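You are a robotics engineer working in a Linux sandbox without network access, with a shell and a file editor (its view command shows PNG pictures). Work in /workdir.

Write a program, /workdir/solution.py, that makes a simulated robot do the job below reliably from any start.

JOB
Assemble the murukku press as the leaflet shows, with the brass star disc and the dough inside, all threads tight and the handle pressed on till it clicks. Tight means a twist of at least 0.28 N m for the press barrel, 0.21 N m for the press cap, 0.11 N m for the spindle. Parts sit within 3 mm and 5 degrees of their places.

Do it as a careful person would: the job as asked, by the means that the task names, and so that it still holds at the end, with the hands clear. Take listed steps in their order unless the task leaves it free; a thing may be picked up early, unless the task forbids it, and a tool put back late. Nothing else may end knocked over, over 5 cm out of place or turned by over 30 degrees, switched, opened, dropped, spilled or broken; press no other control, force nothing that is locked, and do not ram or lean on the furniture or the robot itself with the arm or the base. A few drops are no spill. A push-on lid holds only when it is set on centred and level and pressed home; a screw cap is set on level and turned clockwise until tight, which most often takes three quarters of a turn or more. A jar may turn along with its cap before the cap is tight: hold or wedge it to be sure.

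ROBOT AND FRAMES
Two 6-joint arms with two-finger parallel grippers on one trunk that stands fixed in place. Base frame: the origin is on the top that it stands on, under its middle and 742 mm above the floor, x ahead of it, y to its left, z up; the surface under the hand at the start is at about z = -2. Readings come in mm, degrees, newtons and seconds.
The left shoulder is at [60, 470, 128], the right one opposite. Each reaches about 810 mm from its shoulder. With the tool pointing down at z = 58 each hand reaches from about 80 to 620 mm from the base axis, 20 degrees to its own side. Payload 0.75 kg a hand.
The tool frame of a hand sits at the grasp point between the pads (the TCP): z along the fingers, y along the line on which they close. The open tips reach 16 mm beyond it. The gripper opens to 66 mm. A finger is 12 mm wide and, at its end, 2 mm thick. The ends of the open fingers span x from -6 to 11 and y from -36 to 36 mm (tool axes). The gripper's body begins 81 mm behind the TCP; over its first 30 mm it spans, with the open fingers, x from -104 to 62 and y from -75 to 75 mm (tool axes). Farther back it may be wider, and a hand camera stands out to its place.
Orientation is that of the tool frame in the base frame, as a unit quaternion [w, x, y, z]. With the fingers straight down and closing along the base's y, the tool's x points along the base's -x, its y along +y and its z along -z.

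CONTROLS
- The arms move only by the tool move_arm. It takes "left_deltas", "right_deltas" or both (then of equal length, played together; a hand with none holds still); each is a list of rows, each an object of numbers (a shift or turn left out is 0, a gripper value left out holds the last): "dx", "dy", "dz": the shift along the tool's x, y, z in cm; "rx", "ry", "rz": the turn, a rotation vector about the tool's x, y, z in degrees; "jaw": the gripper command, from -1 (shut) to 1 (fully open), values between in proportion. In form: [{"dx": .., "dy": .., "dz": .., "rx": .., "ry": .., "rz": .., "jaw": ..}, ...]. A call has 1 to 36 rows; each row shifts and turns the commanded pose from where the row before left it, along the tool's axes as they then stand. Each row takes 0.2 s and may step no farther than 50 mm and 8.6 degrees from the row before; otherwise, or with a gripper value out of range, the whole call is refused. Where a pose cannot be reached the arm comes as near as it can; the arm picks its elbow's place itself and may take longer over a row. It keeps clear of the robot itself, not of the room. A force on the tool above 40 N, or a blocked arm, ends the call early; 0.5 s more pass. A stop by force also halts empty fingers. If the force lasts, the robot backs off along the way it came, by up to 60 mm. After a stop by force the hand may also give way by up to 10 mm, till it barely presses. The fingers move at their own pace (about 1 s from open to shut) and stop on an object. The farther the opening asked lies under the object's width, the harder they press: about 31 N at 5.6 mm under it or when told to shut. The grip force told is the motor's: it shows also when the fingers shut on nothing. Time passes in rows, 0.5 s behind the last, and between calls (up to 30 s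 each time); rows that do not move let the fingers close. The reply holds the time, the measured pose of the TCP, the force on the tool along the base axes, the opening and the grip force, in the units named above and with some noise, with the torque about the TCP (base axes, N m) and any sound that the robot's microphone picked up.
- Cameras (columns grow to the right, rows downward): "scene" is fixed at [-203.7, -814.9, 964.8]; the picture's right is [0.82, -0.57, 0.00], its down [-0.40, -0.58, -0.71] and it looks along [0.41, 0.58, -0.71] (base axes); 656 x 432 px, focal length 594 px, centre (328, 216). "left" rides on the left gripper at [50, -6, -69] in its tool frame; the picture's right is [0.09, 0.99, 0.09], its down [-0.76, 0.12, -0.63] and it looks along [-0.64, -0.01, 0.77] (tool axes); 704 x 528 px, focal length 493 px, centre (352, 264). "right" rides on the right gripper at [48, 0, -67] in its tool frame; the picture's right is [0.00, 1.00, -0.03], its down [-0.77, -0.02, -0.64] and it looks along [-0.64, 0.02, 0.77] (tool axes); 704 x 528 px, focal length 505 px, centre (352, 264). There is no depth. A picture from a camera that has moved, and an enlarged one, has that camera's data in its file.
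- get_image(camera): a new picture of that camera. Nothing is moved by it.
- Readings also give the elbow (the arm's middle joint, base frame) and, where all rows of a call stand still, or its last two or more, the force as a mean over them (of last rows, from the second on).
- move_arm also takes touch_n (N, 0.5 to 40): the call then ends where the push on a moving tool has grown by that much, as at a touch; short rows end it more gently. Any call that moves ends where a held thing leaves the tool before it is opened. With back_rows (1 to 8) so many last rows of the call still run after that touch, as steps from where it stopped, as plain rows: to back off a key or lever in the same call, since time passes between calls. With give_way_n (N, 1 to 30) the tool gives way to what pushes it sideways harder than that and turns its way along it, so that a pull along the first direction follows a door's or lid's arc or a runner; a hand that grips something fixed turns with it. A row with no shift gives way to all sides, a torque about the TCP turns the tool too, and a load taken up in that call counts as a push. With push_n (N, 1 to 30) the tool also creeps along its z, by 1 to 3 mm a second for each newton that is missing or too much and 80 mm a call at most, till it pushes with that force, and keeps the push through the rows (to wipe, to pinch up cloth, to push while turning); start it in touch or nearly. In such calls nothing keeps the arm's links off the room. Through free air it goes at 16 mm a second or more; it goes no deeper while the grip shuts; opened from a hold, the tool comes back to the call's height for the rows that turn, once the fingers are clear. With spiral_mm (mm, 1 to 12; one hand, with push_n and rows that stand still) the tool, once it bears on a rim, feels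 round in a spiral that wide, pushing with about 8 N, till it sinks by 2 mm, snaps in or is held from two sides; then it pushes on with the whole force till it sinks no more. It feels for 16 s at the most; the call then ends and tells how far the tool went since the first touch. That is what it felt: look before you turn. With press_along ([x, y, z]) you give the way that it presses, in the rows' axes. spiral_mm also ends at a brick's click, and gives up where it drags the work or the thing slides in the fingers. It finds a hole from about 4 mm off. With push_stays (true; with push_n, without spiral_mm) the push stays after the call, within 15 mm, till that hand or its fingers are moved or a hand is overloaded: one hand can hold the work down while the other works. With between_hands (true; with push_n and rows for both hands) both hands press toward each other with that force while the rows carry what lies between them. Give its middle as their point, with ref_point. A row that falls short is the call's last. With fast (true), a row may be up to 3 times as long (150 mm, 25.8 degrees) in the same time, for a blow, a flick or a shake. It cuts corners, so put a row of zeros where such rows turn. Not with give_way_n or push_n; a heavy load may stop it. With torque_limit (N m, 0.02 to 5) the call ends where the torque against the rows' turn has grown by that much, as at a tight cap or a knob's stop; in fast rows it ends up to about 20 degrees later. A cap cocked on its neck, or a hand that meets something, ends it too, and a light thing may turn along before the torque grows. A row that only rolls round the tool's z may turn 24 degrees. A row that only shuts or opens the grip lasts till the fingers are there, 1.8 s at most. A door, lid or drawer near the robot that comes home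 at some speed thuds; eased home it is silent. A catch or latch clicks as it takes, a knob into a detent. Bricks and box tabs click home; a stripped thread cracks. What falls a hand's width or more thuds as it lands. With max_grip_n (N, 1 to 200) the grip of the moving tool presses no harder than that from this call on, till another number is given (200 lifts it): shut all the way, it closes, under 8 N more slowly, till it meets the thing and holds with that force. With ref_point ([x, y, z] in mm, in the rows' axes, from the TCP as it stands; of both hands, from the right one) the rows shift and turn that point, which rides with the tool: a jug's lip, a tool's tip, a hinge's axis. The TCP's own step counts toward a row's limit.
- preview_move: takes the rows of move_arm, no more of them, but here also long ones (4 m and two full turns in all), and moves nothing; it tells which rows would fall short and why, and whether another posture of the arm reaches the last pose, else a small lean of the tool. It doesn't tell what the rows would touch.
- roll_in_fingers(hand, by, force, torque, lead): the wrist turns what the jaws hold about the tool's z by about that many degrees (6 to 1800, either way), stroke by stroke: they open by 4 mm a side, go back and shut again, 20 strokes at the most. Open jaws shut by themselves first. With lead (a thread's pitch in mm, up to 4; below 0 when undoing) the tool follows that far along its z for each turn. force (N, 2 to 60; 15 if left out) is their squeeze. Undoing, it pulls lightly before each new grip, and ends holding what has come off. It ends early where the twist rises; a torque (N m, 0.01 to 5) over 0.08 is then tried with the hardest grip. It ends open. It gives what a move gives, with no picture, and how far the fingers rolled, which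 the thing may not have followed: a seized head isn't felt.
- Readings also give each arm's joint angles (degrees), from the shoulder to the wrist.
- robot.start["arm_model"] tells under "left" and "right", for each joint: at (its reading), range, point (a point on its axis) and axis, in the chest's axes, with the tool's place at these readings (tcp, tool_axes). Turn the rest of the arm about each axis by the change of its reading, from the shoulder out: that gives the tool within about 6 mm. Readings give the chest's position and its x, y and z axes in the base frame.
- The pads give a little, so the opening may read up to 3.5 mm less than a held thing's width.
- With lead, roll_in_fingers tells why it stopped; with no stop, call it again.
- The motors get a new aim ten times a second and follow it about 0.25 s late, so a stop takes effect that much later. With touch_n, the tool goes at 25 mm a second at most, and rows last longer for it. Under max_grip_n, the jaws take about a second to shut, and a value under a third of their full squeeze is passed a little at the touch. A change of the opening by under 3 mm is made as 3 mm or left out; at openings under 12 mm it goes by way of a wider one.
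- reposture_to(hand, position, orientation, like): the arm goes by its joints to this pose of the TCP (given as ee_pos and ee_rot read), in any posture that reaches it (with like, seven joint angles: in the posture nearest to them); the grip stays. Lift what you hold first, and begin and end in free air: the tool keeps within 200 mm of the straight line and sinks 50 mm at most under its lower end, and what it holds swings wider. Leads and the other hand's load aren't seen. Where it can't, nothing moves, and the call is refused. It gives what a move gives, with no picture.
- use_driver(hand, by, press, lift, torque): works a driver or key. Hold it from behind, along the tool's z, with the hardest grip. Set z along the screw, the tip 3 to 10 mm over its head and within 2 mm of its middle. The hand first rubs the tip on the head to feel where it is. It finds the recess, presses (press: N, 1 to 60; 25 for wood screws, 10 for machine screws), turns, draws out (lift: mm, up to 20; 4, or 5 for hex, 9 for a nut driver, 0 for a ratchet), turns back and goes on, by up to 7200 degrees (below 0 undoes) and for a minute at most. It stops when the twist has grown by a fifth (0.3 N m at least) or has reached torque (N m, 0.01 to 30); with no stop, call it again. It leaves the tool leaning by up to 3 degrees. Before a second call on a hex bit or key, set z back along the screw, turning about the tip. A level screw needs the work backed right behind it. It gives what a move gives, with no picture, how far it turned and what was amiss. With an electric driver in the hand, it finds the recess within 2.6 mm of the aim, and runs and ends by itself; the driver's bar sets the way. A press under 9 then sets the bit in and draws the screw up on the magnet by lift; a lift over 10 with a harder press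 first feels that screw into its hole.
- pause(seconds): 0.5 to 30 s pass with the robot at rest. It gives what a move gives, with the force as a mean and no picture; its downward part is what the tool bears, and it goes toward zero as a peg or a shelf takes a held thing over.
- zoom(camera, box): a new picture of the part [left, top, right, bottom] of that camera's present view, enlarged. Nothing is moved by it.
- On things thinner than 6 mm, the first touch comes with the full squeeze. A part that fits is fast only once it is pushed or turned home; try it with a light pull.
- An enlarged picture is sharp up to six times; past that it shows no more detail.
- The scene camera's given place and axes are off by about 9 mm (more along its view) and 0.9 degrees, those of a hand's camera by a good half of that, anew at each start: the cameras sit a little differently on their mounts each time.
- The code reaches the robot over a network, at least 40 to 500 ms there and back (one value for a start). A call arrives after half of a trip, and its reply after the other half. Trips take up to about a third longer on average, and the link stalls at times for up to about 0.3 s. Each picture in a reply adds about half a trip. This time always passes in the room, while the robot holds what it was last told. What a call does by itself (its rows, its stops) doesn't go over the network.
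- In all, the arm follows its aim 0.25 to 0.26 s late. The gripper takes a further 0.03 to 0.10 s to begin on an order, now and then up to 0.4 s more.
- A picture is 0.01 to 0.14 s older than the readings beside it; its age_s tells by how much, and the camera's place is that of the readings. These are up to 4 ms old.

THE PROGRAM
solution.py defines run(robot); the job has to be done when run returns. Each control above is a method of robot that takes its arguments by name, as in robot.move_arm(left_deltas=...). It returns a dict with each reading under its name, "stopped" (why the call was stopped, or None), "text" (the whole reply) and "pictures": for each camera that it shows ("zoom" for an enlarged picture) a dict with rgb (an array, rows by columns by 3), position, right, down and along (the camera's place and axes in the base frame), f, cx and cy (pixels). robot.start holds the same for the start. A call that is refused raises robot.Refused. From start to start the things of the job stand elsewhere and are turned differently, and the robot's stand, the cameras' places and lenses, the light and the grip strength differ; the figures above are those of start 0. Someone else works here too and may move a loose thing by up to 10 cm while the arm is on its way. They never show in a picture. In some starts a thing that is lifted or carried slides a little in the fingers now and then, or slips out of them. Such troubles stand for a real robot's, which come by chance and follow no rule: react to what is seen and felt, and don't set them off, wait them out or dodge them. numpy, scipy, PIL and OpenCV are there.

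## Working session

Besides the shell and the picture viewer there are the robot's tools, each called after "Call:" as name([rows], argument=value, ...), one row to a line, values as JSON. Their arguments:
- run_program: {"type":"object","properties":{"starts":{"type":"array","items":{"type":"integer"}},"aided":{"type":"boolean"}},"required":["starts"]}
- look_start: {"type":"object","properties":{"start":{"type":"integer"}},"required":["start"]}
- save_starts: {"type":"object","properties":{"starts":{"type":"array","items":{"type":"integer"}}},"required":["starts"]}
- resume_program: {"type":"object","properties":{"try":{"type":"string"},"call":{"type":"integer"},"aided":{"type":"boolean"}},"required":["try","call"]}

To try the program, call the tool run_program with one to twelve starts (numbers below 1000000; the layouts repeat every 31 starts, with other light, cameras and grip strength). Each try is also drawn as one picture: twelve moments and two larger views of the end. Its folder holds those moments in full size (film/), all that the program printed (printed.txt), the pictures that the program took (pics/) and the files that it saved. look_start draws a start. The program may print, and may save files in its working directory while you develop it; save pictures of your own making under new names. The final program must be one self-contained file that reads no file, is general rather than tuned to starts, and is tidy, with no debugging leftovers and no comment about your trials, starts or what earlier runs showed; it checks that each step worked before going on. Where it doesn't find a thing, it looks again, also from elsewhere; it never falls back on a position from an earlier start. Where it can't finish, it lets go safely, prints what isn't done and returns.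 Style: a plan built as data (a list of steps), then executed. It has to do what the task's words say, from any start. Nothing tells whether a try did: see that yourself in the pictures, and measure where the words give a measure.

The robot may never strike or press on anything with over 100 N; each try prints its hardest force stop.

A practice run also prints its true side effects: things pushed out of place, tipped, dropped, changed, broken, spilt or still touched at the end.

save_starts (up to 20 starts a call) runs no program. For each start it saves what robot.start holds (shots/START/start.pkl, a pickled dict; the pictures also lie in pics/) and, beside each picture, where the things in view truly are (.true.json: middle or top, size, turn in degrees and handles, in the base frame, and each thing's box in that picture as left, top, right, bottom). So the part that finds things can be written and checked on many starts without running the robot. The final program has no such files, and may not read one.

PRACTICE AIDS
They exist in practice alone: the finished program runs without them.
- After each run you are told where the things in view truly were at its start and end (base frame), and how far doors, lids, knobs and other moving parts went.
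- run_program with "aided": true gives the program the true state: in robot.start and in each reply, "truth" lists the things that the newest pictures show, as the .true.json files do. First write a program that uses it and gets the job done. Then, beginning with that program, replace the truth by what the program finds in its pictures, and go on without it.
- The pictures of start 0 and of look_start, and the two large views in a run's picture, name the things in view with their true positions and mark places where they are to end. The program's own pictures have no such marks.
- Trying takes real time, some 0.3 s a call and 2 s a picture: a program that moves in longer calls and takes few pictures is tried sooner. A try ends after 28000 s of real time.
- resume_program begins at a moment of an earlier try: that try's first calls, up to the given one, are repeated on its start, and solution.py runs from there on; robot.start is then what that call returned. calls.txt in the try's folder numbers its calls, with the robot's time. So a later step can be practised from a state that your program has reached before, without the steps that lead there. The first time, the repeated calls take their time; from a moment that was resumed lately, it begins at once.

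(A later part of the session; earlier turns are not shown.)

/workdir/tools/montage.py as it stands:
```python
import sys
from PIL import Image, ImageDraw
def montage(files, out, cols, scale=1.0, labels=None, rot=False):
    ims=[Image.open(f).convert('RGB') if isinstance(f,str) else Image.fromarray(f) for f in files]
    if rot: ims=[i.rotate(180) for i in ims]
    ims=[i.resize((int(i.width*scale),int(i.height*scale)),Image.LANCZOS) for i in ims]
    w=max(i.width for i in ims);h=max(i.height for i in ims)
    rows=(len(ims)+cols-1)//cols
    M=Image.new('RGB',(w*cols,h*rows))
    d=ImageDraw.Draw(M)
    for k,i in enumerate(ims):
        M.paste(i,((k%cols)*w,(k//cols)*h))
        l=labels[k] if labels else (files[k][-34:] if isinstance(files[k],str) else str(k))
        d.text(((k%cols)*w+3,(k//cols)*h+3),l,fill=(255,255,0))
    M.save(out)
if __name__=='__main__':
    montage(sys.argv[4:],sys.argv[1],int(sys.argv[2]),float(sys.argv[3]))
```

```bash
cd /workdir; ls runs/004_start2; grep -v "'stopped'" runs/004_start2/printed.txt | cut -c1-250 | head -32; python3 tools/montage.py tmp/m.png 3 0.7 $(ls runs/004_start2/pics/*t.png | tail -7)
```

```text
calls.txt
film
film.png
log.pkl
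pics
printed.txt
solution.py
right [ 300. -250.  250.] err [ 0.6  1.2 -2.7] [-0.34  0.46 -0.11] F [10.5, 9.0, 6.1] [-0.22, 0.15, -0.02] None [] 1.6 1.1
time: 1.6
left_ee_pos: [303.8, 182.9, 246.2]
left_ee_rot: [-0.004, 0.001, 1.0, 0.005]
left_contact_force: [-3.0, 3.6, -3.7]
left_ft_torque: [-0.18, -0.04, 0.0]
left_opening: 66.1
left_grip_force: 0.1
left_joint angles: [49.7, 4.0, 0.0, 81.7, 0.1, 95.1, 49.5]
left_elbow: [111.9, 409.0, 422.9]
right_ee_pos: [300.6, -248.8, 247.3]
right_ee_rot: [-0.004, 0.001, 1.0, -0.003]
right_contact_force: [10.5, 9.0, 6.1]
right_ft_torque: [-0.22, 0.15, -0.02]
right_opening: 66.1
right_grip_force: 0.0
right_joint angles: [42.6, -5.7, 0.0, 92.9, 0.1, 93.5, 42.7]
right_elbow: [82.0, -450.1, 431.9]
right joints allow a turn about the tool's z of: [130.0, -210.0]
chest position: [-0.0, -0.0, 128.1]
chest axes: [[1.0, 0.0, 0.0], [0.0, 1.0, 0.0], [0.0, 0.0, 1.0]]
right [ 300. -250.  250.] err [ 0.7  0.4 -2.9] [-0.34  0.46 -0.23] F [10.7, 10.2, 5.9] [-0.26, 0.19, -0.06] None [] 2.7 0.5
right [ 300. -250.  250.] err [ 0.7  0.4 -2.9] [-0.34  0.46 -0.23] F [10.1, 9.3, 6.7] [-0.26, 0.2, -0.03] None [] 3.8 0.5
right [ 302. -250.  250.] err [-0.4 -0.2 -3.2] [-0.34  0.46 -0.23] F [-0.2, 0.2, -2.9] [-0.28, 0.19, -0.05] None [] 4.8 0.6
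right [ 304. -250.  250.] err [-1.5 -1.  -3. ] [-0.34  0.46 -0.23] F [-2.6, -0.7, -4.4] [-0.25, 0.19, -0.08] None [] 5.9 0.5
right [ 306. -250.  250.] err [-1.6 -1.2 -0.7] [-0.11  0.23 -0.11] F [-6.2, -3.8, -6.5] [-0.16, 0.07, -0.05] None [] 7.0 0.6
right [ 300. -250.  250.] err [ 2.9  0.3 -0.8] [ 0.    0.23 -0.11] F [8.8, 5.9, 5.8] [-0.19, 0.05, 0.01] None [] 8.0 0.5
right [ 200. -300.  200.] err [-1.  -1.5  0.1] [ 0.    0.11 -0.11] F [6.8, 6.5, 5.0] [-0.24, 0.24, 0.02] None [] 9.9 1.1
right [ 300. -300.  250.] err [-3.5 -0.6  2.7] [ 0.47 -0.68 -0.01] F [-10.6, -5.2, -7.2] [0.02, -0.27, -0.08] None [] 11.8 1.0
right [ 350. -400.  200.] err [ 1.7  1.1 -3.2] [ 0.16  0.97 -0.16] F [12.6, 2.8, 4.6] [-0.18, 0.26, 0.01] None [] 15.5 2.1
right [ 350. -200.  200.] err [-0.5 -2.4  1.8] [ 0.4  -0.08  0.4 ] F [-9.3, -10.2, -5.3] [0.26, -0.23, 0.05] None [] 21.6 3.5
left [200. 200. 200.] err [ 2.2 -0.5 -1. ] [0.8  0.34 0.  ] F [8.3, -12.8, 6.1] [0.29, 0.08, -0.05] None [] 23.3 1.0
```

View /workdir/tmp/m.png

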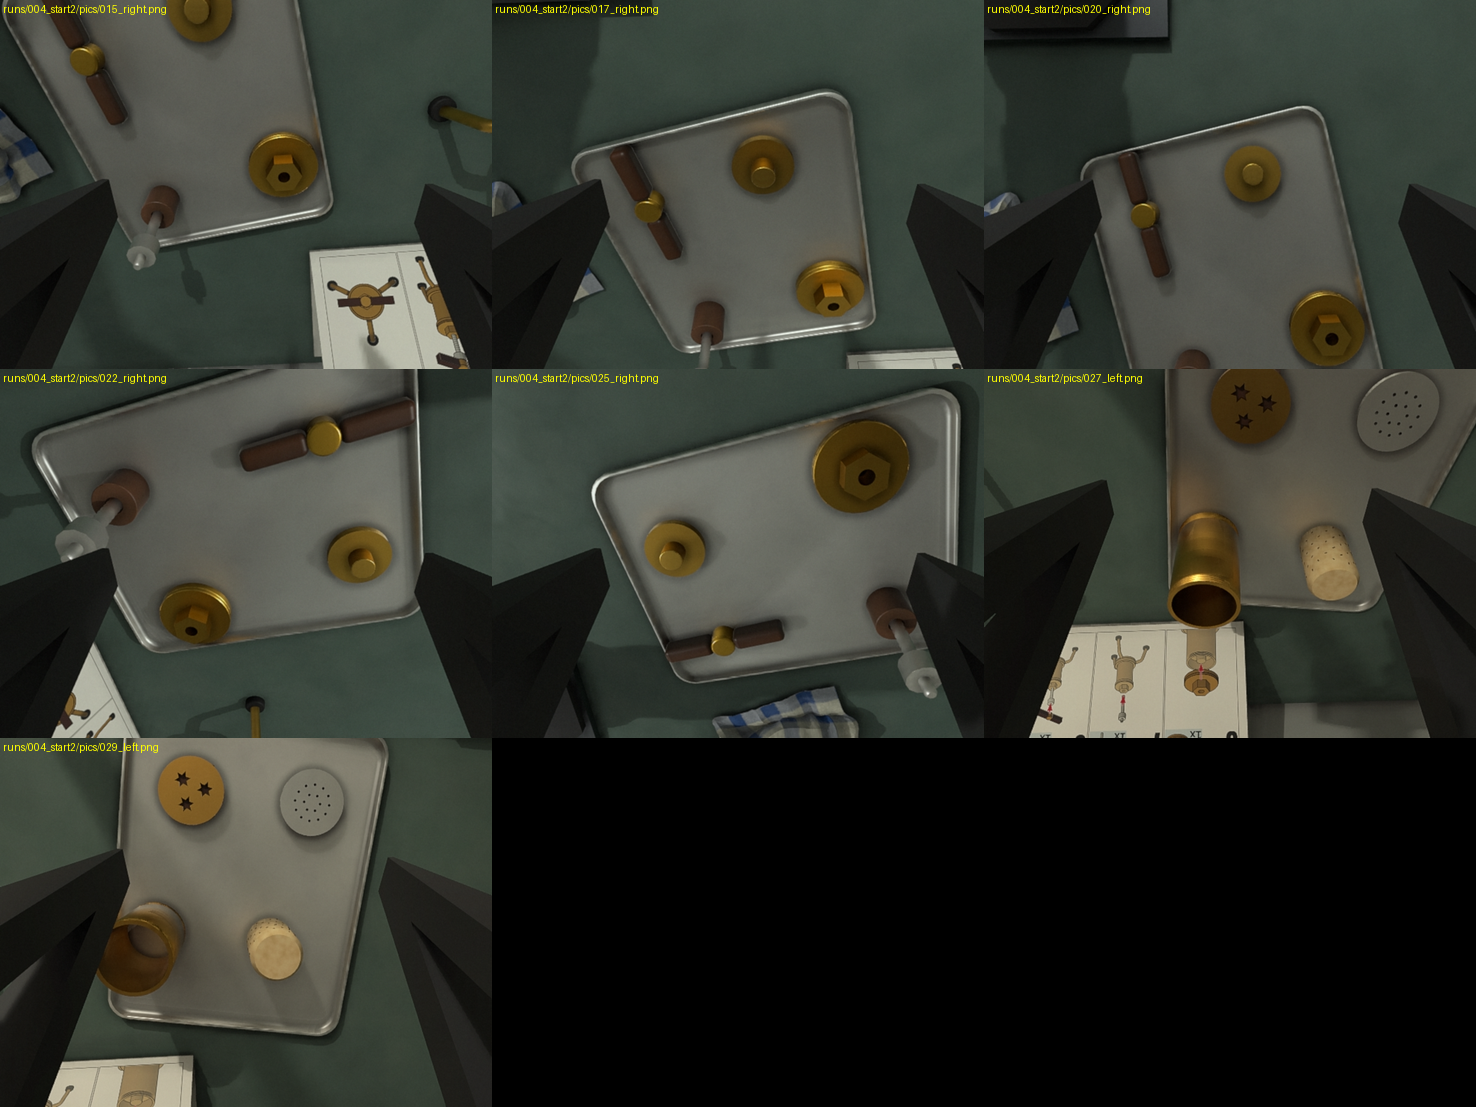

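```bash
cd /workdir; cat > tools/geo.py <<'E'
import numpy as np, cv2, pickle, json
from scipy.spatial.transform import Rotation as Rot
def R_of(q): return Rot.from_quat([q[1],q[2],q[3],q[0]]).as_matrix()
def camR(p): 
    M=np.array([p['right'],p['down'],p['along']]).T
    u,_,v=np.linalg.svd(M); return u@v
def proj(p,X,R=None,t=None):
    R=camR(p) if R is None else R; t=p['position'] if t is None else t
    d=(np.atleast_2d(X)-t)@R
    return np.c_[p['cx']+p['f']*d[:,0]/d[:,2],p['cy']+p['f']*d[:,1]/d[:,2]]
def circ(c,r,n=72):
    a=np.linspace(0,2*np.pi,n,endpoint=False)
    return np.array(c)+r*np.c_[np.cos(a),np.sin(a),0*a]
E
python3 - <<'E'
import sys; sys.path.insert(0,'tools')
from geo import *
from montage import montage
L=pickle.load(open('runs/004_start2/log.pkl','rb'))
T={t['name']:t for t in L[0]['truth']}
ims=[]
for o in L[13:]:
    for c,p in o['pictures'].items():
        im=p['rgb'].copy()
        for n in ['star disc','noodle disc','dough roll','piston','press barrel','press cap','spindle']:
            t=T[n]
            for z in t['foot_top_z']:
                uv=proj(p,circ([*t['centre'][:2],z],t['size'][0]/2))
                cv2.polylines(im,[np.round(uv).astype(np.int32)],True,(255,0,255),1)
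        ims.append(im)
montage(ims[:3]+ims[4:],'tmp/m.png',3,0.7)
for s in range(12):
    d=pickle.load(open(f'shots/{s}/start.pkl','rb'))
    for h in('left','right'):
        p=d['pictures'][h];R=R_of(d[h+'_ee_rot'])
        print(s,h,d[h+'_ee_pos'],(R.T@(p['position']-d[h+'_ee_pos'])).round(1),(R.T@p['along']).round(2),p['f'],p['rgb'].shape)
    p=d['pictures']['scene']; print('      scene',p['position'],p['f'],p['rgb'].shape)
E
```

```text
0 left [338.1, 106.1, 248.6] [ 50.5  -6.3 -69.2] [-0.64 -0.01  0.77] 492.9 (528, 704, 3)
0 right [308.9, -174.0, 250.2] [ 48.1   0.9 -67.5] [-0.64  0.02  0.77] 505.0 (528, 704, 3)
      scene [-203.7 -814.9  964.8] 593.5 (432, 656, 3)
1 left [335.5, 116.5, 254.7] [ 56.9  -0.9 -68.4] [-0.52  0.03  0.86] 451.6 (528, 704, 3)
1 right [271.1, -104.2, 293.1] [ 51.4   5.3 -64.5] [-0.54 -0.06  0.84] 502.2 (528, 704, 3)
      scene [ -183.5 -1060.3  1361.1] 593.5 (432, 656, 3)
2 left [303.9, 182.8, 246.2] [ 55.3   1.4 -68.6] [-0.61 -0.02  0.79] 524.8 (528, 704, 3)
2 right [269.0, -108.8, 286.8] [ 47.2   4.5 -65.4] [-0.52 -0.06  0.85] 526.2 (528, 704, 3)
      scene [ 141.5 -766.6  602.2] 522.4 (432, 656, 3)
3 left [307.6, 176.2, 252.5] [ 48.5  -7.2 -65. ] [-0.55 -0.04  0.83] 535.1 (528, 704, 3)
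3 right [284.8, -56.6, 291.4] [ 52.7  -0.2 -70.2] [-0.61  0.02  0.79] 490.3 (528, 704, 3)
      scene [  -8.4 -574.6  701.7] 524.2 (432, 656, 3)
4 left [297.6, 192.7, 308.3] [ 55.   -1.7 -66.6] [-0.61  0.08  0.79] 530.4 (528, 704, 3)
4 right [280.0, -78.1, 296.8] [ 45.5   8.  -67.7] [-0.57 -0.01  0.82] 535.2 (528, 704, 3)
      scene [-349.3 -902.4 1306.1] 593.5 (432, 656, 3)
5 left [301.2, 187.1, 252.3] [ 46.2  -7.6 -67. ] [-0.55  0.04  0.84] 439.5 (528, 704, 3)
5 right [343.7, -85.8, 251.1] [ 47.7  11.  -67.2] [-0.59  0.02  0.8 ] 539.4 (528, 704, 3)
      scene [-162.  -735.5 1062.8] 593.5 (432, 656, 3)
6 left [314.0, 164.3, 247.9] [ 53.3  -5.5 -67.6] [-0.52  0.01  0.86] 544.4 (528, 704, 3)
6 right [315.6, -161.5, 247.2] [ 43.5   5.  -63.8] [-0.57 -0.09  0.82] 433.7 (528, 704, 3)
      scene [-306.9  295.8  725.9] 562.7 (432, 656, 3)
7 left [311.2, 169.8, 251.6] [ 49.1  -2.9 -65.9] [-0.59 -0.03  0.81] 544.1 (528, 704, 3)
7 right [342.9, -88.3, 250.8] [ 51.7   0.5 -68.9] [-0.58 -0.05  0.81] 446.8 (528, 704, 3)
      scene [ -909.3 -1018.2  1547.8] 593.5 (432, 656, 3)
8 left [342.8, 240.5, 246.6] [ 48.2  -5.4 -65.2] [-0.61  0.1   0.79] 503.9 (528, 704, 3)
8 right [348.7, -63.9, 244.2] [ 54.3   0.5 -69.6] [-0.63 -0.04  0.77] 544.7 (528, 704, 3)
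      scene [-742.1 -712.7 1158.2] 593.5 (432, 656, 3)
9 left [312.9, 167.6, 245.4] [ 47.4  -4.7 -64.5] [-0.64 -0.01  0.77] 490.5 (528, 704, 3)
9 right [331.7, -123.6, 243.9] [ 49.7   6.2 -66.4] [-0.64  0.03  0.77] 469.5 (528, 704, 3)
      scene [-100.3 -725.5 1131.2] 593.5 (432, 656, 3)
10 left [320.2, 153.2, 252.2] [ 50.4   2.4 -65.9] [-0.63 -0.02  0.77] 531.1 (528, 704, 3)
10 right [277.3, -84.8, 274.5] [ 51.    6.2 -67.8] [-0.59 -0.08  0.8 ] 463.0 (528, 704, 3)
      scene [-369.4 -639.9 1514.6] 593.5 (432, 656, 3)
11 left [324.8, 142.7, 252.1] [ 52.4   3.2 -66.5] [-0.51  0.07  0.86] 449.8 (528, 704, 3)
11 right [318.7, -154.9, 252.8] [ 54.   5. -69.] [-0.58 -0.1   0.81] 462.8 (528, 704, 3)
      scene [-152.4  638.1 1076.2] 593.5 (432, 656, 3)
```

View /workdir/tmp/m.png

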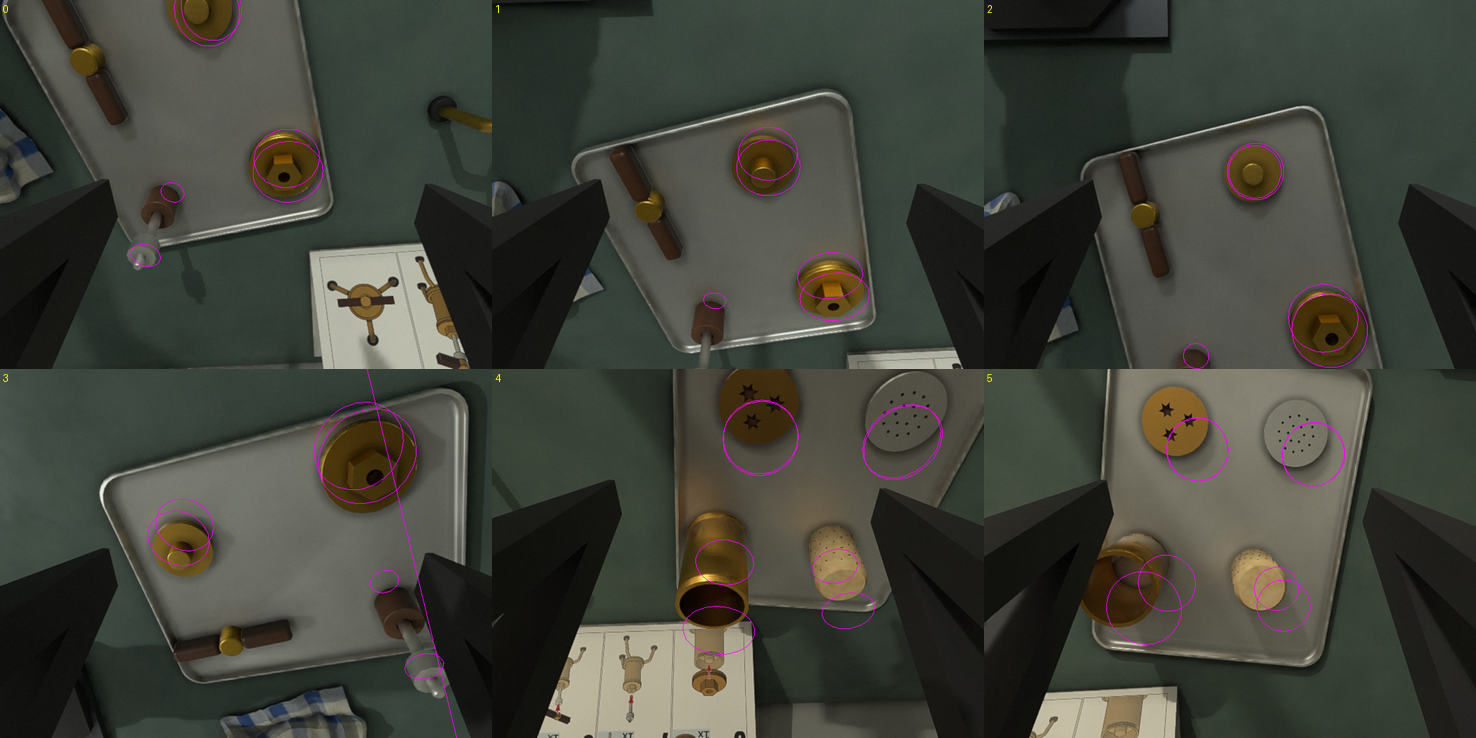

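```bash
cd /workdir; mkdir -p src; cat > src/kin0.py <<'E'
import numpy as np, pickle, time
from scipy.spatial.transform import Rotation as Rot
def R_of(q): return Rot.from_quat([q[1],q[2],q[3],q[0]]).as_matrix()
DOWN=np.diag([-1.,1,-1])
def Rz(d): return Rot.from_euler('z',d,degrees=True).as_matrix()
def Ry(d): return Rot.from_euler('y',d,degrees=True).as_matrix()
def Rx(d): return Rot.from_euler('x',d,degrees=True).as_matrix()
def ortho(M):
    u,_,v=np.linalg.svd(M); return u@v
J=[0,1,3,4,5,6]
class Kin:
    def __init__(s,m):
        s.at=np.array(m['at'])[J]; s.P=np.array(m['point'])[J]+[0,0,128]; s.A=np.array(m['axis'])[J]; s.A/=np.linalg.norm(s.A,axis=1)[:,None]
        s.p=np.array(m['tcp'])+[0,0,128]; s.R=ortho(np.array(m['tool_axes']).T)
    def fk(s,q,jac=False):
        R=np.eye(3);t=np.zeros(3);ax=[];pt=[]
        for a,p,d in zip(s.A,s.P,np.radians(q-s.at)):
            ax.append(R@a);pt.append(R@p+t)
            r=Rot.from_rotvec(a*d).as_matrix()
            t=t+R@(p-r@p);R=R@r
        p=R@s.p+t
        if jac:
            ax=np.array(ax);pt=np.array(pt)
            return p,R@s.R,np.r_[np.cross(ax,p-pt).T*np.pi/180,ax.T],ax,pt
        return p,R@s.R
    def ik(s,p,R,q):
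        q=np.array(q,float)
        for _ in range(30):
            p0,R0,Jm,_,_=s.fk(q,True)
            e=np.r_[p-p0,Rot.from_matrix(R@R0.T).as_rotvec(degrees=True)]
            d=np.linalg.solve(Jm,e); q+=d*min(1,20/(abs(d).max()+1e-9))
            if abs(d).max()<1e-4:break
        return q
def rows_to(p0,R0,p1,R1,step=30,ang=7,jaw=None):
    rv=Rot.from_matrix(R0.T@R1).as_rotvec(degrees=True)
    n=max(1,int(np.ceil(np.linalg.norm(p1-p0)/step)),int(np.ceil(np.linalg.norm(rv)/ang)))
    rows=[];R=R0
    for i in range(n):
        d=R.T@(p1-p0)/n/10; r=rv/n
        rows.append(dict(dx=d[0],dy=d[1],dz=d[2],rx=r[0],ry=r[1],rz=r[2]))
        R=R@Rot.from_rotvec(r,degrees=True).as_matrix()
    return rows
E
python3 - <<'E'
exec(open('src/kin0.py').read())
L=pickle.load(open('runs/004_start2/log.pkl','rb'))
for h in('left','right'):
    m=L[0]['arm_model'][h];k=Kin(m)
    print(np.round(k.R-R_of(L[0][h+'_ee_rot']),4))
    print(np.linalg.norm(np.diff(np.r_[k.P,[k.p]],axis=0),axis=1))
for o in L:
    if 'time' in o:
        q=np.array(o['right_joint angles'])[J];p,R=k.fk(q)
        print(np.round(p-o['right_ee_pos'],1),(k.ik(np.array(o['right_ee_pos']),R_of(o['right_ee_rot']),q)-q).round(2))
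E
cat src/kin0.py > solution.py; cat >> solution.py <<'E'
def run(robot):
    log=[robot.start]
    s=robot.start
    K={h:Kin(s['arm_model'][h]) for h in('left','right')}
    cmd={h:(np.array(s[h+'_ee_pos']),R_of(s[h+'_ee_rot'])) for h in('left','right')}
    def go(h,p,R,pic=False,still=0,tag=''):
        p=np.array(p,float)
        o=robot.move_arm(**{h+'_deltas':rows_to(*cmd[h],p,R)+[{'dx':0}]*still})
        cmd[h]=(p,R); o['cmd']=(h,p,R); o['tag']=tag
        if o['stopped']: print(o['text'])
        log.append(o)
        if pic:
            o['pictures']=robot.get_image(camera=h)['pictures']
        return o
    T={t['name']:np.array(t['centre']) for t in s['truth']}
    rng=np.random.default_rng(0)
    go('left',[250,300,250],DOWN)
    h='right'
    go(h,[260,-150,220],DOWN)
    q0=K[h].ik(*cmd[h],np.array(log[-1][h+'_joint angles'])[J])
    for j in range(6):
        for d in [3,3.3,3.0,2.7,2.4,2.1,1.5,0,-3,-2.7,-2.4,-2.1,-1.5,0]:
            q=q0.copy();q[j]+=d
            go(h,*K[h].fk(q),pic=d==0,still=2,tag=f'fric{j}')
    for h,tray,sg in(('right','spindle tray',-1),('left','disc tray',1)):
        for jaw in(0.3,-0.4,-1,1):
            o=robot.move_arm(**{h+'_deltas':[{'jaw':jaw},{'dx':0}]}); o['tag']='jaw';o['cmd']=(h,*cmd[h])
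            o['pictures']=robot.get_image(camera=h)['pictures'];log.append(o)
        for i in range(22):
            c=T[tray] if i<14 else (T[tray]+T['press tripod'])/2
            yaw=rng.uniform(-80,80)-sg*20; tilt=rng.uniform(-10,30); 
            R=Rz(yaw)@DOWN@Ry(tilt)@Rx(rng.uniform(-10,10))
            al=R@np.array([-0.45,0,0.89])
            p=c+rng.uniform(-15,15,3)-al*rng.uniform(290,350)-R@[50,0,-67]
            p[2]=max(p[2],150)
            go(h,p,R,pic=True,still=2,tag='cal')
        go(h,[250,sg*330,250],DOWN)
    pickle.dump(log,open('log.pkl','wb'))
E
```

```text
[[ 0.     -0.0006 -0.0009]
 [-0.0006  0.     -0.0003]
 [ 0.0008 -0.0003  0.    ]]
[ 48.         305.89190901 200.00462495 100.03459402 104.81054336
  95.00852593]
[[-0.     -0.0007  0.0012]
 [-0.0008 -0.     -0.0013]
 [-0.0012 -0.0013  0.    ]]
[ 48.         305.91372967 199.98982474 100.00864963 104.80992319
  94.90785004]
[ 0.1  0.2 -0.3] [-0.03 -0.1   0.08  0.06 -0.05  0.07]
[-0.4  0.2  0.1] [-0.07 -0.04  0.06 -0.01 -0.13 -0.09]
[-0.1 -0.2 -0.2] [ 0.02 -0.03  0.   -0.01 -0.07  0.01]
[-0.1 -0.2 -0.2] [ 0.02 -0.03  0.   -0.01 -0.07  0.01]
[-0.4  0.2  0.7] [-0.06  0.02  0.11 -0.01 -0.13  0.03]
[ 0.  -0.1 -0.1] [ 0.03 -0.06  0.04 -0.01 -0.09  0.12]
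[-0.1  0.1 -0.3] [-0.03 -0.01 -0.06  0.    0.04 -0.05]
[ 0.1 -0.3  0.3] [-0.01  0.02  0.04  0.09 -0.07 -0.03]
[-0.1 -0.1 -0.1] [-0.04 -0.05  0.01  0.03 -0.06 -0.08]
[ 0.   0.2 -0. ] [-0.04  0.02 -0.    0.02  0.05 -0.04]
[-0.1 -0.2 -0.3] [ 0.07 -0.03 -0.02 -0.05 -0.04 -0.06]
[ 0.  -0.1  0.4] [ 0.02 -0.04  0.12 -0.02 -0.16  0.05]
[0.  0.1 0.2] [ 0.01  0.02  0.02 -0.04  0.    0.03]
[-0.1  0.1  0.2] [ 0.    0.03  0.   -0.04  0.01  0.02]
```

Call:
run_program(starts=[2,11], aided=true)

```text
start 2: the program ran to its end; ended at 257 s after 204 calls; force stops 0; side effects: none; picture: runs/005_start2/film.png
truly, at the start (base frame, mm): press tripod middle [351.0, -43.0, 29.0], turned -161.0 degrees; star disc middle [242.0, 211.0, 5.0], turned 101.0 degrees; dough roll middle [367.0, 288.0, 24.0], turned 29.0 degrees; piston middle [285.0, -291.0, 7.0], turned 103.0 degrees; press barrel middle [366.0, 183.0, 37.0], turned -47.0 degrees; press cap middle [419.0, -227.0, 9.0], turned 124.0 degrees; spindle middle [458.0, -344.0, 44.0], turned -40.0 degrees; wooden handle middle [320.0, -383.0, 4.0], turned -164.0 degrees; disc tray middle [315.0, 259.0, -2.0], turned -93.0 degrees; noodle disc middle [243.0, 313.0, 5.0], turned -93.0 degrees; murukku press leaflet middle [604.0, 23.0, 124.0], turned -84.0 degrees; spindle tray middle [373.0, -309.0, 8.0], turned -76.0 degrees
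truly, at the end (base frame, mm): press tripod middle [351.0, -43.0, 29.0], turned -161.0 degrees; star disc middle [242.0, 211.0, 5.0], turned 101.0 degrees; dough roll middle [367.0, 288.0, 24.0], turned 29.0 degrees; piston middle [285.0, -291.0, 7.0], turned 103.0 degrees; press barrel middle [366.0, 183.0, 37.0], turned -47.0 degrees; press cap middle [419.0, -227.0, 9.0], turned 124.0 degrees; spindle middle [458.0, -344.0, 44.0], turned -40.0 degrees; wooden handle middle [320.0, -383.0, 4.0], turned -164.0 degrees; noodle disc middle [243.0, 313.0, 5.0], turned -93.0 degrees; disc tray middle [315.0, 259.0, -2.0], turned -93.0 degrees; spindle tray middle [373.0, -309.0, 8.0], turned -76.0 degrees; napkin middle [359.0, -570.0, 14.0], its own corners [[359.0, -552.0, -8.0], [357.0, -671.0, 0.0], [395.0, -684.0, -8.0], [426.0, -448.0, -8.0]], 30% lying open

start 11: the program ran to its end; ended at 238 s after 204 calls; force stops 0; side effects: none; picture: runs/005_start11/film.png
truly, at the start (base frame, mm): press tripod middle [350.0, -57.0, 35.0], turned 19.0 degrees; star disc middle [300.0, 204.0, 6.0], turned -98.0 degrees; dough roll middle [421.0, 277.0, 28.0], turned -72.0 degrees; piston middle [271.0, -246.0, 11.0], turned 24.0 degrees; press barrel middle [431.0, 201.0, 43.0], turned -139.0 degrees; press cap middle [404.0, -296.0, 12.0], turned -122.0 degrees; spindle middle [402.0, -374.0, 51.0], turned 129.0 degrees; wooden handle middle [274.0, -373.0, 7.0], turned -24.0 degrees; disc tray middle [376.0, 244.0, -1.0], turned -101.0 degrees; noodle disc middle [319.0, 305.0, 6.0], turned -101.0 degrees; spindle tray middle [323.0, -319.0, 12.0], turned -102.0 degrees; murukku press leaflet middle [620.0, 16.0, 126.0], turned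 -98.0 degrees
truly, at the end (base frame, mm): press tripod middle [350.0, -57.0, 35.0], turned 19.0 degrees; star disc middle [300.0, 204.0, 6.0], turned -98.0 degrees; dough roll middle [421.0, 277.0, 28.0], turned -72.0 degrees; piston middle [271.0, -246.0, 11.0], turned 24.0 degrees; press barrel middle [431.0, 201.0, 43.0], turned -139.0 degrees; press cap middle [404.0, -296.0, 12.0], turned -122.0 degrees; spindle middle [402.0, -374.0, 51.0], turned 129.0 degrees; wooden handle middle [274.0, -373.0, 7.0], turned -24.0 degrees; noodle disc middle [319.0, 305.0, 6.0], turned -101.0 degrees; spindle tray middle [323.0, -319.0, 12.0], turned -102.0 degrees; disc tray middle [376.0, 244.0, -1.0], turned -101.0 degrees; napkin middle [239.0, -606.0, 16.0], its own corners [[243.0, -587.0, -6.0], [214.0, -703.0, 2.0], [247.0, -724.0, -6.0], [333.0, -502.0, -6.0]], 30% lying open
```

```bash
cd /workdir; python3 - <<'E'
exec(open('src/kin0.py').read())
np.set_printoptions(suppress=True,linewidth=200,precision=2)
for run in ['005_start2','005_start11']:
  L=pickle.load(open(f'runs/{run}/log.pkl','rb'))
  K={h:Kin(L[0]['arm_model'][h]) for h in('left','right')}
  out={}
  pq=None
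  for o in L[1:]:
    h,p,R=o['cmd'];q=np.array(o[h+'_joint angles'])[J]
    qc=K[h].ik(p,R,q); qr=K[h].ik(np.array(o[h+'_ee_pos']),R_of(o[h+'_ee_rot']),q)
    if o['tag'].startswith('fric'):
        j=int(o['tag'][-1]); out.setdefault(j,[]).append((qr-qc)[j])
    elif o['tag']=='cal':
        out.setdefault(h,[]).append(np.r_[np.sign(qc-pq),qr-qc])
    pq=qc
  for j in range(6): print(j,np.array(out[j]))
  for h in('left','right'):
    a=np.array(out[h])
    for sg in (1,-1):
        print(h,sg,[f"{np.median(a[a[:,j]==sg,6+j]):.2f}+-{np.std(a[a[:,j]==sg,6+j]):.2f}" for j in range(6)])
E
python3 - <<'E'
import sys; sys.path.insert(0,'/workdir/tools')
from geo import *
from montage import montage
L=pickle.load(open('/workdir/runs/005_start11/log.pkl','rb'))
ims=[p['rgb'] for o in L[1:] if o['tag']=='jaw' for p in o['pictures'].values()]
montage(ims[:4],'/workdir/tmp/m.png',2,1)
print([(o['left_opening'],o['right_opening']) for o in L[1:] if o['tag']=='jaw'])
E
```

```text
0 [-0.11 -0.13  0.14  0.06  0.06  0.    0.09  0.11  0.11 -0.19 -0.01 -0.09 -0.13 -0.01]
1 [-0.84 -0.67 -0.39 -0.08  0.21  0.5   1.14  1.36  1.26  0.9   0.6   0.33 -0.28 -0.71]
2 [-0.57  0.03  0.33  0.45  0.73  0.45  0.53  0.44  0.13 -0.19  0.17 -0.07 -0.37 -0.07]
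3 [-0.22 -0.52 -0.22 -0.01  0.29  0.27  0.04  0.27  0.06 -0.3  -0.6  -0.07 -0.01 -0.43]
4 [ 0.01 -0.4  -0.1   0.2   0.33 -0.17  0.43  0.53  0.51  0.21  0.1  -0.2  -0.4  -0.45]
5 [-0.34 -0.66 -0.36 -0.04 -0.06  0.24 -0.09  0.16 -0.04 -0.34 -0.32 -0.62 -0.37 -0.5 ]
left 1 ['-0.03+-0.33', '-2.59+-1.60', '-0.04+-1.65', '0.10+-0.21', '-1.80+-1.66', '-0.49+-0.64']
left -1 ['-0.16+-0.19', '0.69+-0.89', '1.87+-2.77', '0.11+-0.40', '-0.05+-0.80', '0.09+-0.63']
right 1 ['-0.45+-0.19', '-0.58+-0.70', '-0.24+-0.23', '0.39+-0.18', '-0.15+-0.27', '-0.73+-0.19']
right -1 ['-0.33+-0.23', '1.03+-0.33', '0.37+-0.33', '0.45+-0.24', '-0.01+-0.18', '-0.29+-0.26']
0 [ 0.13  0.08  0.38  0.17  0.07  0.41  0.28  0.27  0.05 -0.2  -0.1  -0.26 -0.03  0.12]
1 [-0.86 -0.88 -0.58 -0.21  0.09  0.39  0.98  1.44  1.03  0.73  0.43  0.16 -0.48 -0.77]
2 [-0.25 -0.46 -0.13  0.15  0.54  0.24  0.76  0.48  0.7   0.4   0.23 -0.06 -0.21 -0.21]
3 [-0.51 -0.3  -0.    0.3  -0.03  0.27  0.16 -0.09  0.24 -0.06 -0.36 -0.31 -0.14 -0.31]
4 [ 0.15 -0.15  0.15  0.15  0.45  0.36  0.27  0.29 -0.   -0.3  -0.37 -0.26 -0.65 -0.28]
5 [ 0.05 -0.25  0.05  0.35  0.4   0.35  0.1   0.5   0.6   0.3  -0.   -0.01 -0.35  0.13]
left 1 ['-0.44+-1.27', '-12.51+-9.21', '0.04+-11.34', '0.19+-1.28', '-12.45+-9.70', '-0.48+-2.95']
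left -1 ['-0.02+-0.97', '0.70+-6.73', '17.88+-15.65', '0.50+-1.22', '-0.15+-4.40', '-0.02+-3.51']
right 1 ['-0.40+-0.22', '-0.81+-0.13', '-0.20+-0.13', '0.25+-0.32', '-0.36+-0.28', '-0.50+-0.31']
right -1 ['-0.29+-0.27', '0.91+-0.28', '0.59+-0.32', '0.37+-0.20', '-0.05+-0.20', '-0.29+-0.36']
[(65.9, 42.9), (65.9, 20.0), (65.9, 0.0), (65.9, 65.9), (42.9, 65.9), (20.0, 65.9), (0.0, 65.9), (65.9, 65.9)]
```

View /workdir/tmp/m.png

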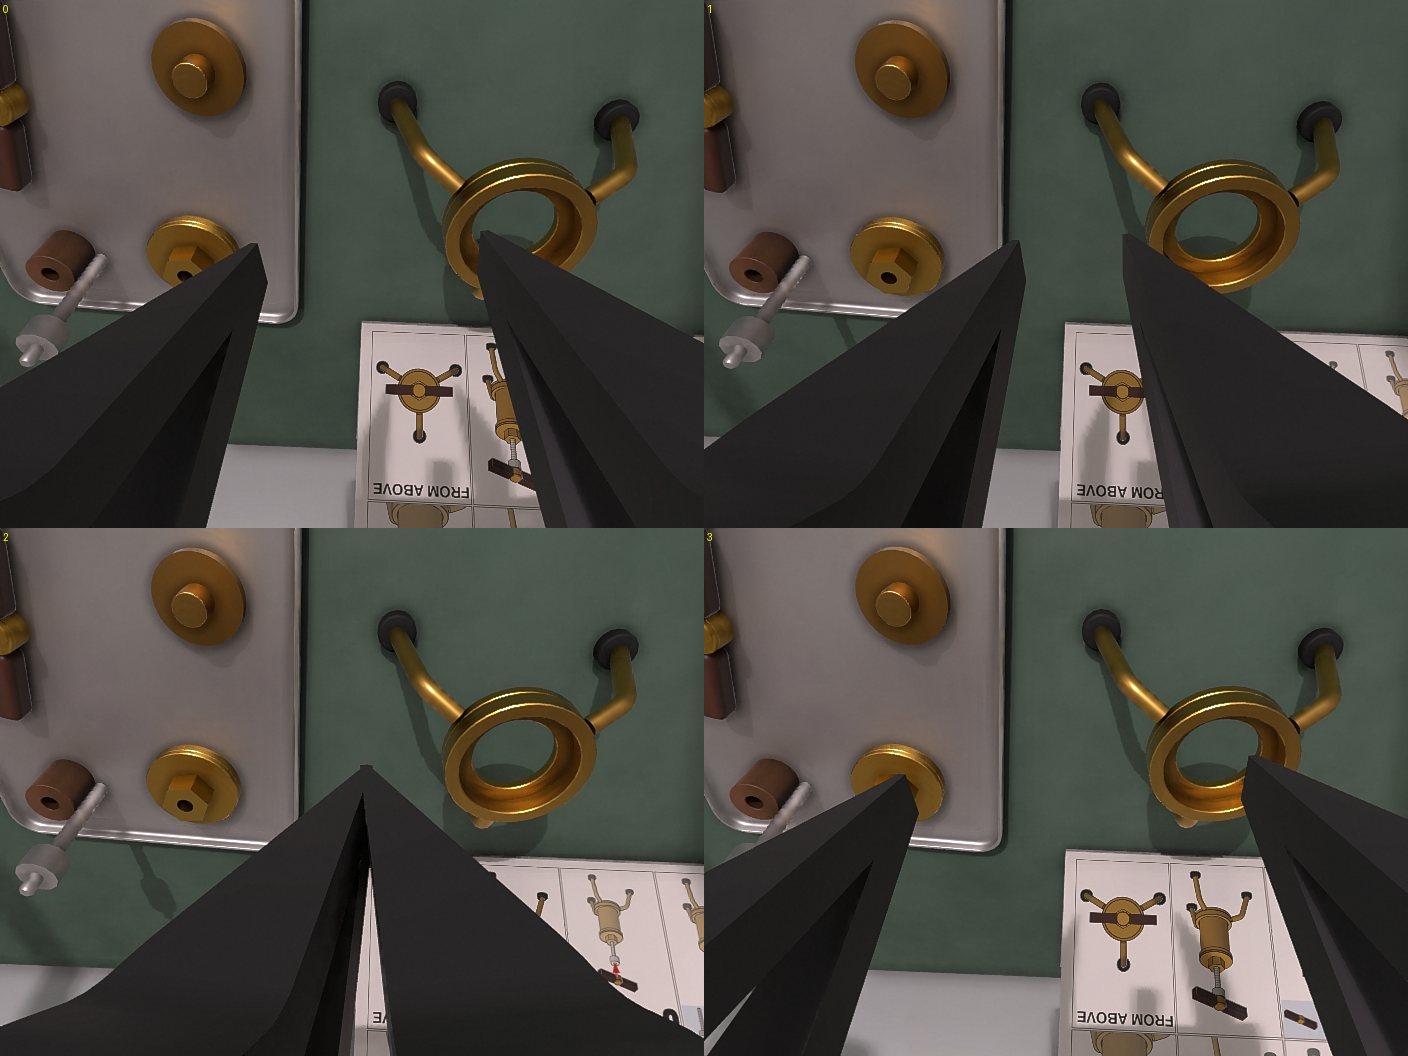

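```bash
cd /workdir; cat > src/vis0.py <<'E'
import cv2
from scipy.optimize import least_squares
def rotvec(v): return Rot.from_rotvec(v,degrees=True).as_matrix()
class Tube:
    def __init__(s,r_in,r_out,z0,z1,at=(0,0),rims='oOiIs'):
        s.r_in,s.r_out,s.z0,s.z1,s.at,s.rims=r_in,r_out,z0,z1,np.array([*at,0.]),rims
    def edges(s,eye,n=48):
        a=(np.arange(n)+.5)*2*np.pi/n; c=np.c_[np.cos(a),np.sin(a),0*a]; t=np.c_[-c[:,1],c[:,0],0*a]
        out=[]
        for k,r,z in(('o',s.r_out,s.z0),('O',s.r_out,s.z1),('i',s.r_in,s.z0),('I',s.r_in,s.z1)):
            if k in s.rims and r>0: out.append((s.at+c*r+[0,0,z],t))
        if 's' in s.rims:
            e=eye-s.at; d=max(np.hypot(*e[:2]),s.r_out); 
            z=s.z0+(s.z1-s.z0)*(np.arange(8)+.5)/8
            for sg in(1,-1):
                b=np.arctan2(e[1],e[0])+sg*np.arccos(s.r_out/d)
                out.append((s.at+np.c_[0*z+s.r_out*np.cos(b),0*z+s.r_out*np.sin(b),z],np.tile([0,0,1.],(8,1))))
        return out
    def hides(s,P,eye,eps=0.05):
        P=P-s.at; D=eye-s.at-P
        dz=np.where(abs(D[:,2])<1e-9,1e-9,D[:,2])
        ta,tb=(s.z0+eps-P[:,2])/dz,(s.z1-eps-P[:,2])/dz
        lo,hi=np.maximum(np.minimum(ta,tb),0),np.minimum(np.maximum(ta,tb),1)
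        rho=lambda t:np.linalg.norm(P[:,:2]+t[:,None]*D[:,:2],axis=1)
        near=np.clip(-(P[:,:2]*D[:,:2]).sum(1)/((D[:,:2]**2).sum(1)+1e-9),lo,hi)
        return (lo<hi)&(rho(near)<s.r_out-eps)&(np.maximum(rho(lo),rho(hi))>s.r_in+eps)
class Prism:
    def __init__(s,lo,hi):
        s.lo,s.hi=np.array(lo,float),np.array(hi,float)
        c=(s.lo.mean(0)+s.hi.mean(0))/2
        tri=[s.lo[:3],s.hi[:3]]+[np.array([s.lo[i-1],s.lo[i],s.hi[i]]) for i in range(len(lo))]
        N=np.array([np.cross(t[1]-t[0],t[2]-t[0]) for t in tri]);N/=np.linalg.norm(N,axis=1)[:,None]
        p=np.array([t[0] for t in tri]);N*=np.sign(((p-c)*N).sum(1))[:,None]
        s.N,s.d=N,(N*p).sum(1)
    def edges(s,eye,n=5):
        f=((np.arange(n)+.8)/(n+.6))[:,None];out=[]
        for i in range(len(s.lo)):
            for a,b in((s.lo[i-1],s.lo[i]),(s.hi[i-1],s.hi[i]),(s.lo[i],s.hi[i])):
                out.append((a+f*(b-a),np.tile((b-a)/np.linalg.norm(b-a),(n,1))))
        return out
    def hides(s,P,eye,eps=0.05):
        num=s.d-eps-P@s.N.T; den=(eye-P)@s.N.T; t=num/np.where(abs(den)<1e-9,1e-9,den)
        return np.where(den<0,t,0).max(1).clip(0)<np.where(den>=0,t,1).min(1).clip(None,1)
def ngon(n,r,z0,z1,a0=0):
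    a=np.radians(a0)+np.arange(n)*2*np.pi/n
    return Prism(*[np.c_[r*np.cos(a),r*np.sin(a),0*a+z] for z in(z0,z1)])
def outline(shape,eye):
    E=[e for so in shape for e in so.edges(eye)]
    P=np.concatenate([e[0] for e in E]);T=np.concatenate([e[1] for e in E])
    return P,T
def visible(shape,P,eye):
    return ~np.any([so.hides(P,eye) for so in shape],axis=0)
class View:
    def __init__(s,p):
        s.rgb=p['rgb']; s.f=p['f']; s.c=np.array([p['cx'],p['cy']])-.5
        s.R=ortho(np.array([p['right'],p['down'],p['along']]).T); s.t=np.array(p['position'],float)
        s.R0,s.t0=s.R.copy(),s.t.copy()
        im=cv2.GaussianBlur(s.rgb.astype(np.float32),(0,0),0.8)
        s.im=im@np.array([[1/3,1/3,1/3],[.8,0,-.8],[-.4,.8,-.4]],np.float32).T
        s.mask=np.zeros(s.rgb.shape[:2],np.uint8)
    def project(s,X,R=None,t=None):
        d=(X-(s.t if t is None else t))@(s.R if R is None else R)
        return s.c+s.f*d[...,:2]/np.maximum(d[...,2:],1)
    def inside(s,uv,m=4):
        h,w=s.mask.shape
        ok=(uv[:,0]>m)&(uv[:,0]<w-1-m)&(uv[:,1]>m)&(uv[:,1]<h-1-m)
        ok[ok]=s.mask[uv[ok,1].astype(int),uv[ok,0].astype(int)]==0
        return ok
    def normals(s,P,T):
        uv=s.project(P);t=s.project(P+.1*T)-uv;t/=np.linalg.norm(t,axis=1)[:,None]+1e-12
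        return uv,np.c_[t[:,1],-t[:,0]]
    def profile(s,uv,n,reach):
        k=np.arange(-reach-1,reach+1.01,.5); t=np.c_[-n[:,1],n[:,0]]
        pr=0
        for a in(-1.5,0,1.5):
            g=(uv[:,None]+k[None,:,None]*n[:,None]+a*t[:,None]).astype(np.float32)
            pr=pr+cv2.remap(s.im,g[...,0],g[...,1],cv2.INTER_CUBIC,borderMode=cv2.BORDER_REPLICATE)/3
        return k[1:-1],np.linalg.norm(pr[:,2:]-pr[:,:-2],axis=2)
    def match(s,uv,n,reach):
        k,g=s.profile(uv,n,reach)
        mid=g[:,1:-1];peak=(mid>=g[:,:-2])&(mid>g[:,2:])&(mid>2.0)
        sc=np.where(peak,np.sqrt(mid)*np.exp(-.5*(k[1:-1]/(.7*reach))**2),0)
        i=sc.argmax(1);r=np.arange(len(i))
        a,b,c=g[r,i],g[r,i+1],g[r,i+2]
        off=k[i+1]+.25*(a-c)/np.minimum(a-2*b+c,-1e-6)
        return off,np.where(sc[r,i]>0,b,0)
    def oriented(s,blur):
        gx=cv2.Sobel(s.im,cv2.CV_32F,1,0)/8;gy=cv2.Sobel(s.im,cv2.CV_32F,0,1)/8
        a=(gx*gx-gy*gy).sum(2);b=2*(gx*gy).sum(2);w=(s.mask==0)/((gx*gx+gy*gy).sum(2)+16)
        return cv2.GaussianBlur(np.dstack([a*w,b*w]).astype(np.float32),(0,0),blur)
E
cat > tools/ba0.py <<'E'
exec(open('/workdir/src/kin0.py').read());exec(open('/workdir/src/vis0.py').read())
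import sys; sys.path.insert(0,'/workdir/tools')
from montage import montage
np.set_printoptions(suppress=True,linewidth=200,precision=2)
D=dict(disc_r=27.5,disc_h=3,d_r=21.5,d_h=54,d_r2=18.5,d_h2=58,b_ri=25,b_ro=28,b_h=85,p_r=24.2,p_h=8,p_r2=9,p_h2=24,c_r=32,c_h=11.5,c_hex=15.2,c_h2=27,c_ri=5.6,
 t_ro=36,t_ri=29,t_h=77,t_l=65,t_rl=23,t_b=60,s_r=5,s_hr=12,s_h0=69,s_h1=85,s_pr=4,h_r=10.5,h_h=17.5)
def shapes(D):
    return {'star disc':[Tube(0,D['disc_r'],0,D['disc_h'],rims='O')],'noodle disc':[Tube(0,D['disc_r'],0,D['disc_h'],rims='O')],
    'dough roll':[Tube(0,D['d_r'],3,D['d_h'],rims='s')],
    'press barrel':[Tube(D['b_ri'],D['b_ro'],0,D['b_h'],rims='oOIs')],
    'piston':[Tube(0,D['p_r'],0,D['p_h'],rims='oO'),Tube(0,D['p_r2'],D['p_h'],D['p_h2'])],
    'press cap':[Tube(0,D['c_r'],0,D['c_h'],rims='oO'),ngon(6,D['c_hex'],D['c_h'],D['c_h2'],D.get('hexa',30)),Tube(D['c_ri'],7,D['c_h'],D['c_h2'],rims='I')],
    'press tripod':[Tube(D['t_ri'],D['t_ro'],D['t_l'],D['t_h'],rims='OI'),Tube(D['t_rl'],D['t_ro'],D['t_b'],D['t_l'],rims='oiI')],
    'spindle':[Tube(0,D['s_r'],35,D['s_h0'],rims='s'),Tube(0,D['s_hr'],D['s_h0'],D['s_h1']),Tube(0,D['s_pr'],D['s_h1'],94,rims='s')],
    'wooden handle':[Tube(0,D['h_r'],0,D['h_h'],rims='O')]}
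def draw(v,objs,S,s):
    im=v.rgb.copy()
    for n,(p,R) in objs.items():
        eye=R.T@(v.t-p)/s;P,T=outline(S[n],eye);P=P[visible(S[n],P,eye)]
        uv=v.project(p+s*P@R.T)
        for u in uv[v.inside(uv)]: im[int(round(u[1])),int(round(u[0]))]=(0,255,255)
    return im
E
python3 - <<'E'
exec(open('/workdir/tools/ba0.py').read())
import json,glob
from PIL import Image
T={t['name']:t for t in json.load(open('shots/6/pics/000_scene.true.json'))['things']}
S=shapes(D);s=1.027;ims=[]
for i,n in enumerate(['press tripod','star disc','dough roll','piston','press barrel','press cap','spindle','wooden handle']):
    p=json.load(open(f'runs/003_start6/pics/{i+1:03d}_zoom.json'));p['rgb']=np.array(Image.open(f'runs/003_start6/pics/{i+1:03d}_zoom.png'))[...,:3]
    v=View(p);t=T[n];R=Rz(t['yaw']);pos=np.array([*t['centre'][:2],t['foot_top_z'][0]])
    eye=R.T@(v.t-pos)/s;P,Tg=outline(S[n],eye);k=visible(S[n],P,eye)
    uv,nn=v.normals(pos+s*P[k]@R.T,Tg[k]@R.T)
    O=np.pad(v.oriented(2),((300,300),(300,300),(0,0)));sc=0
    for u,m in zip(np.round(uv).astype(int)+300,nn):
        sc=sc+O[u[1]-120:u[1]+121,u[0]-120:u[0]+121]@np.array([m[0]**2-m[1]**2,2*m[0]*m[1]],np.float32)
    dy,dx=np.unravel_index(sc.argmax(),sc.shape);v.c+=[dx-120,dy-120];print(n,np.array([dx-120,dy-120])/v.f*1000)
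    im=v.rgb.copy()
    for u in uv+[dx-120,dy-120]: cv2.circle(im,tuple(np.round(u).astype(int)),1,(0,255,255),-1)
    ims.append(im[:,130:530])
montage(ims,'tmp/m.png',4)
E
```

```text
press tripod [-13.7   -5.94]
star disc [-2.72  5.92]
dough roll [-1.48  5.92]
piston [-0.99  6.66]
press barrel [-1.09  7.06]
press cap [-0.74  7.65]
spindle [-0.74  6.66]
wooden handle [-0.85  7.66]
```

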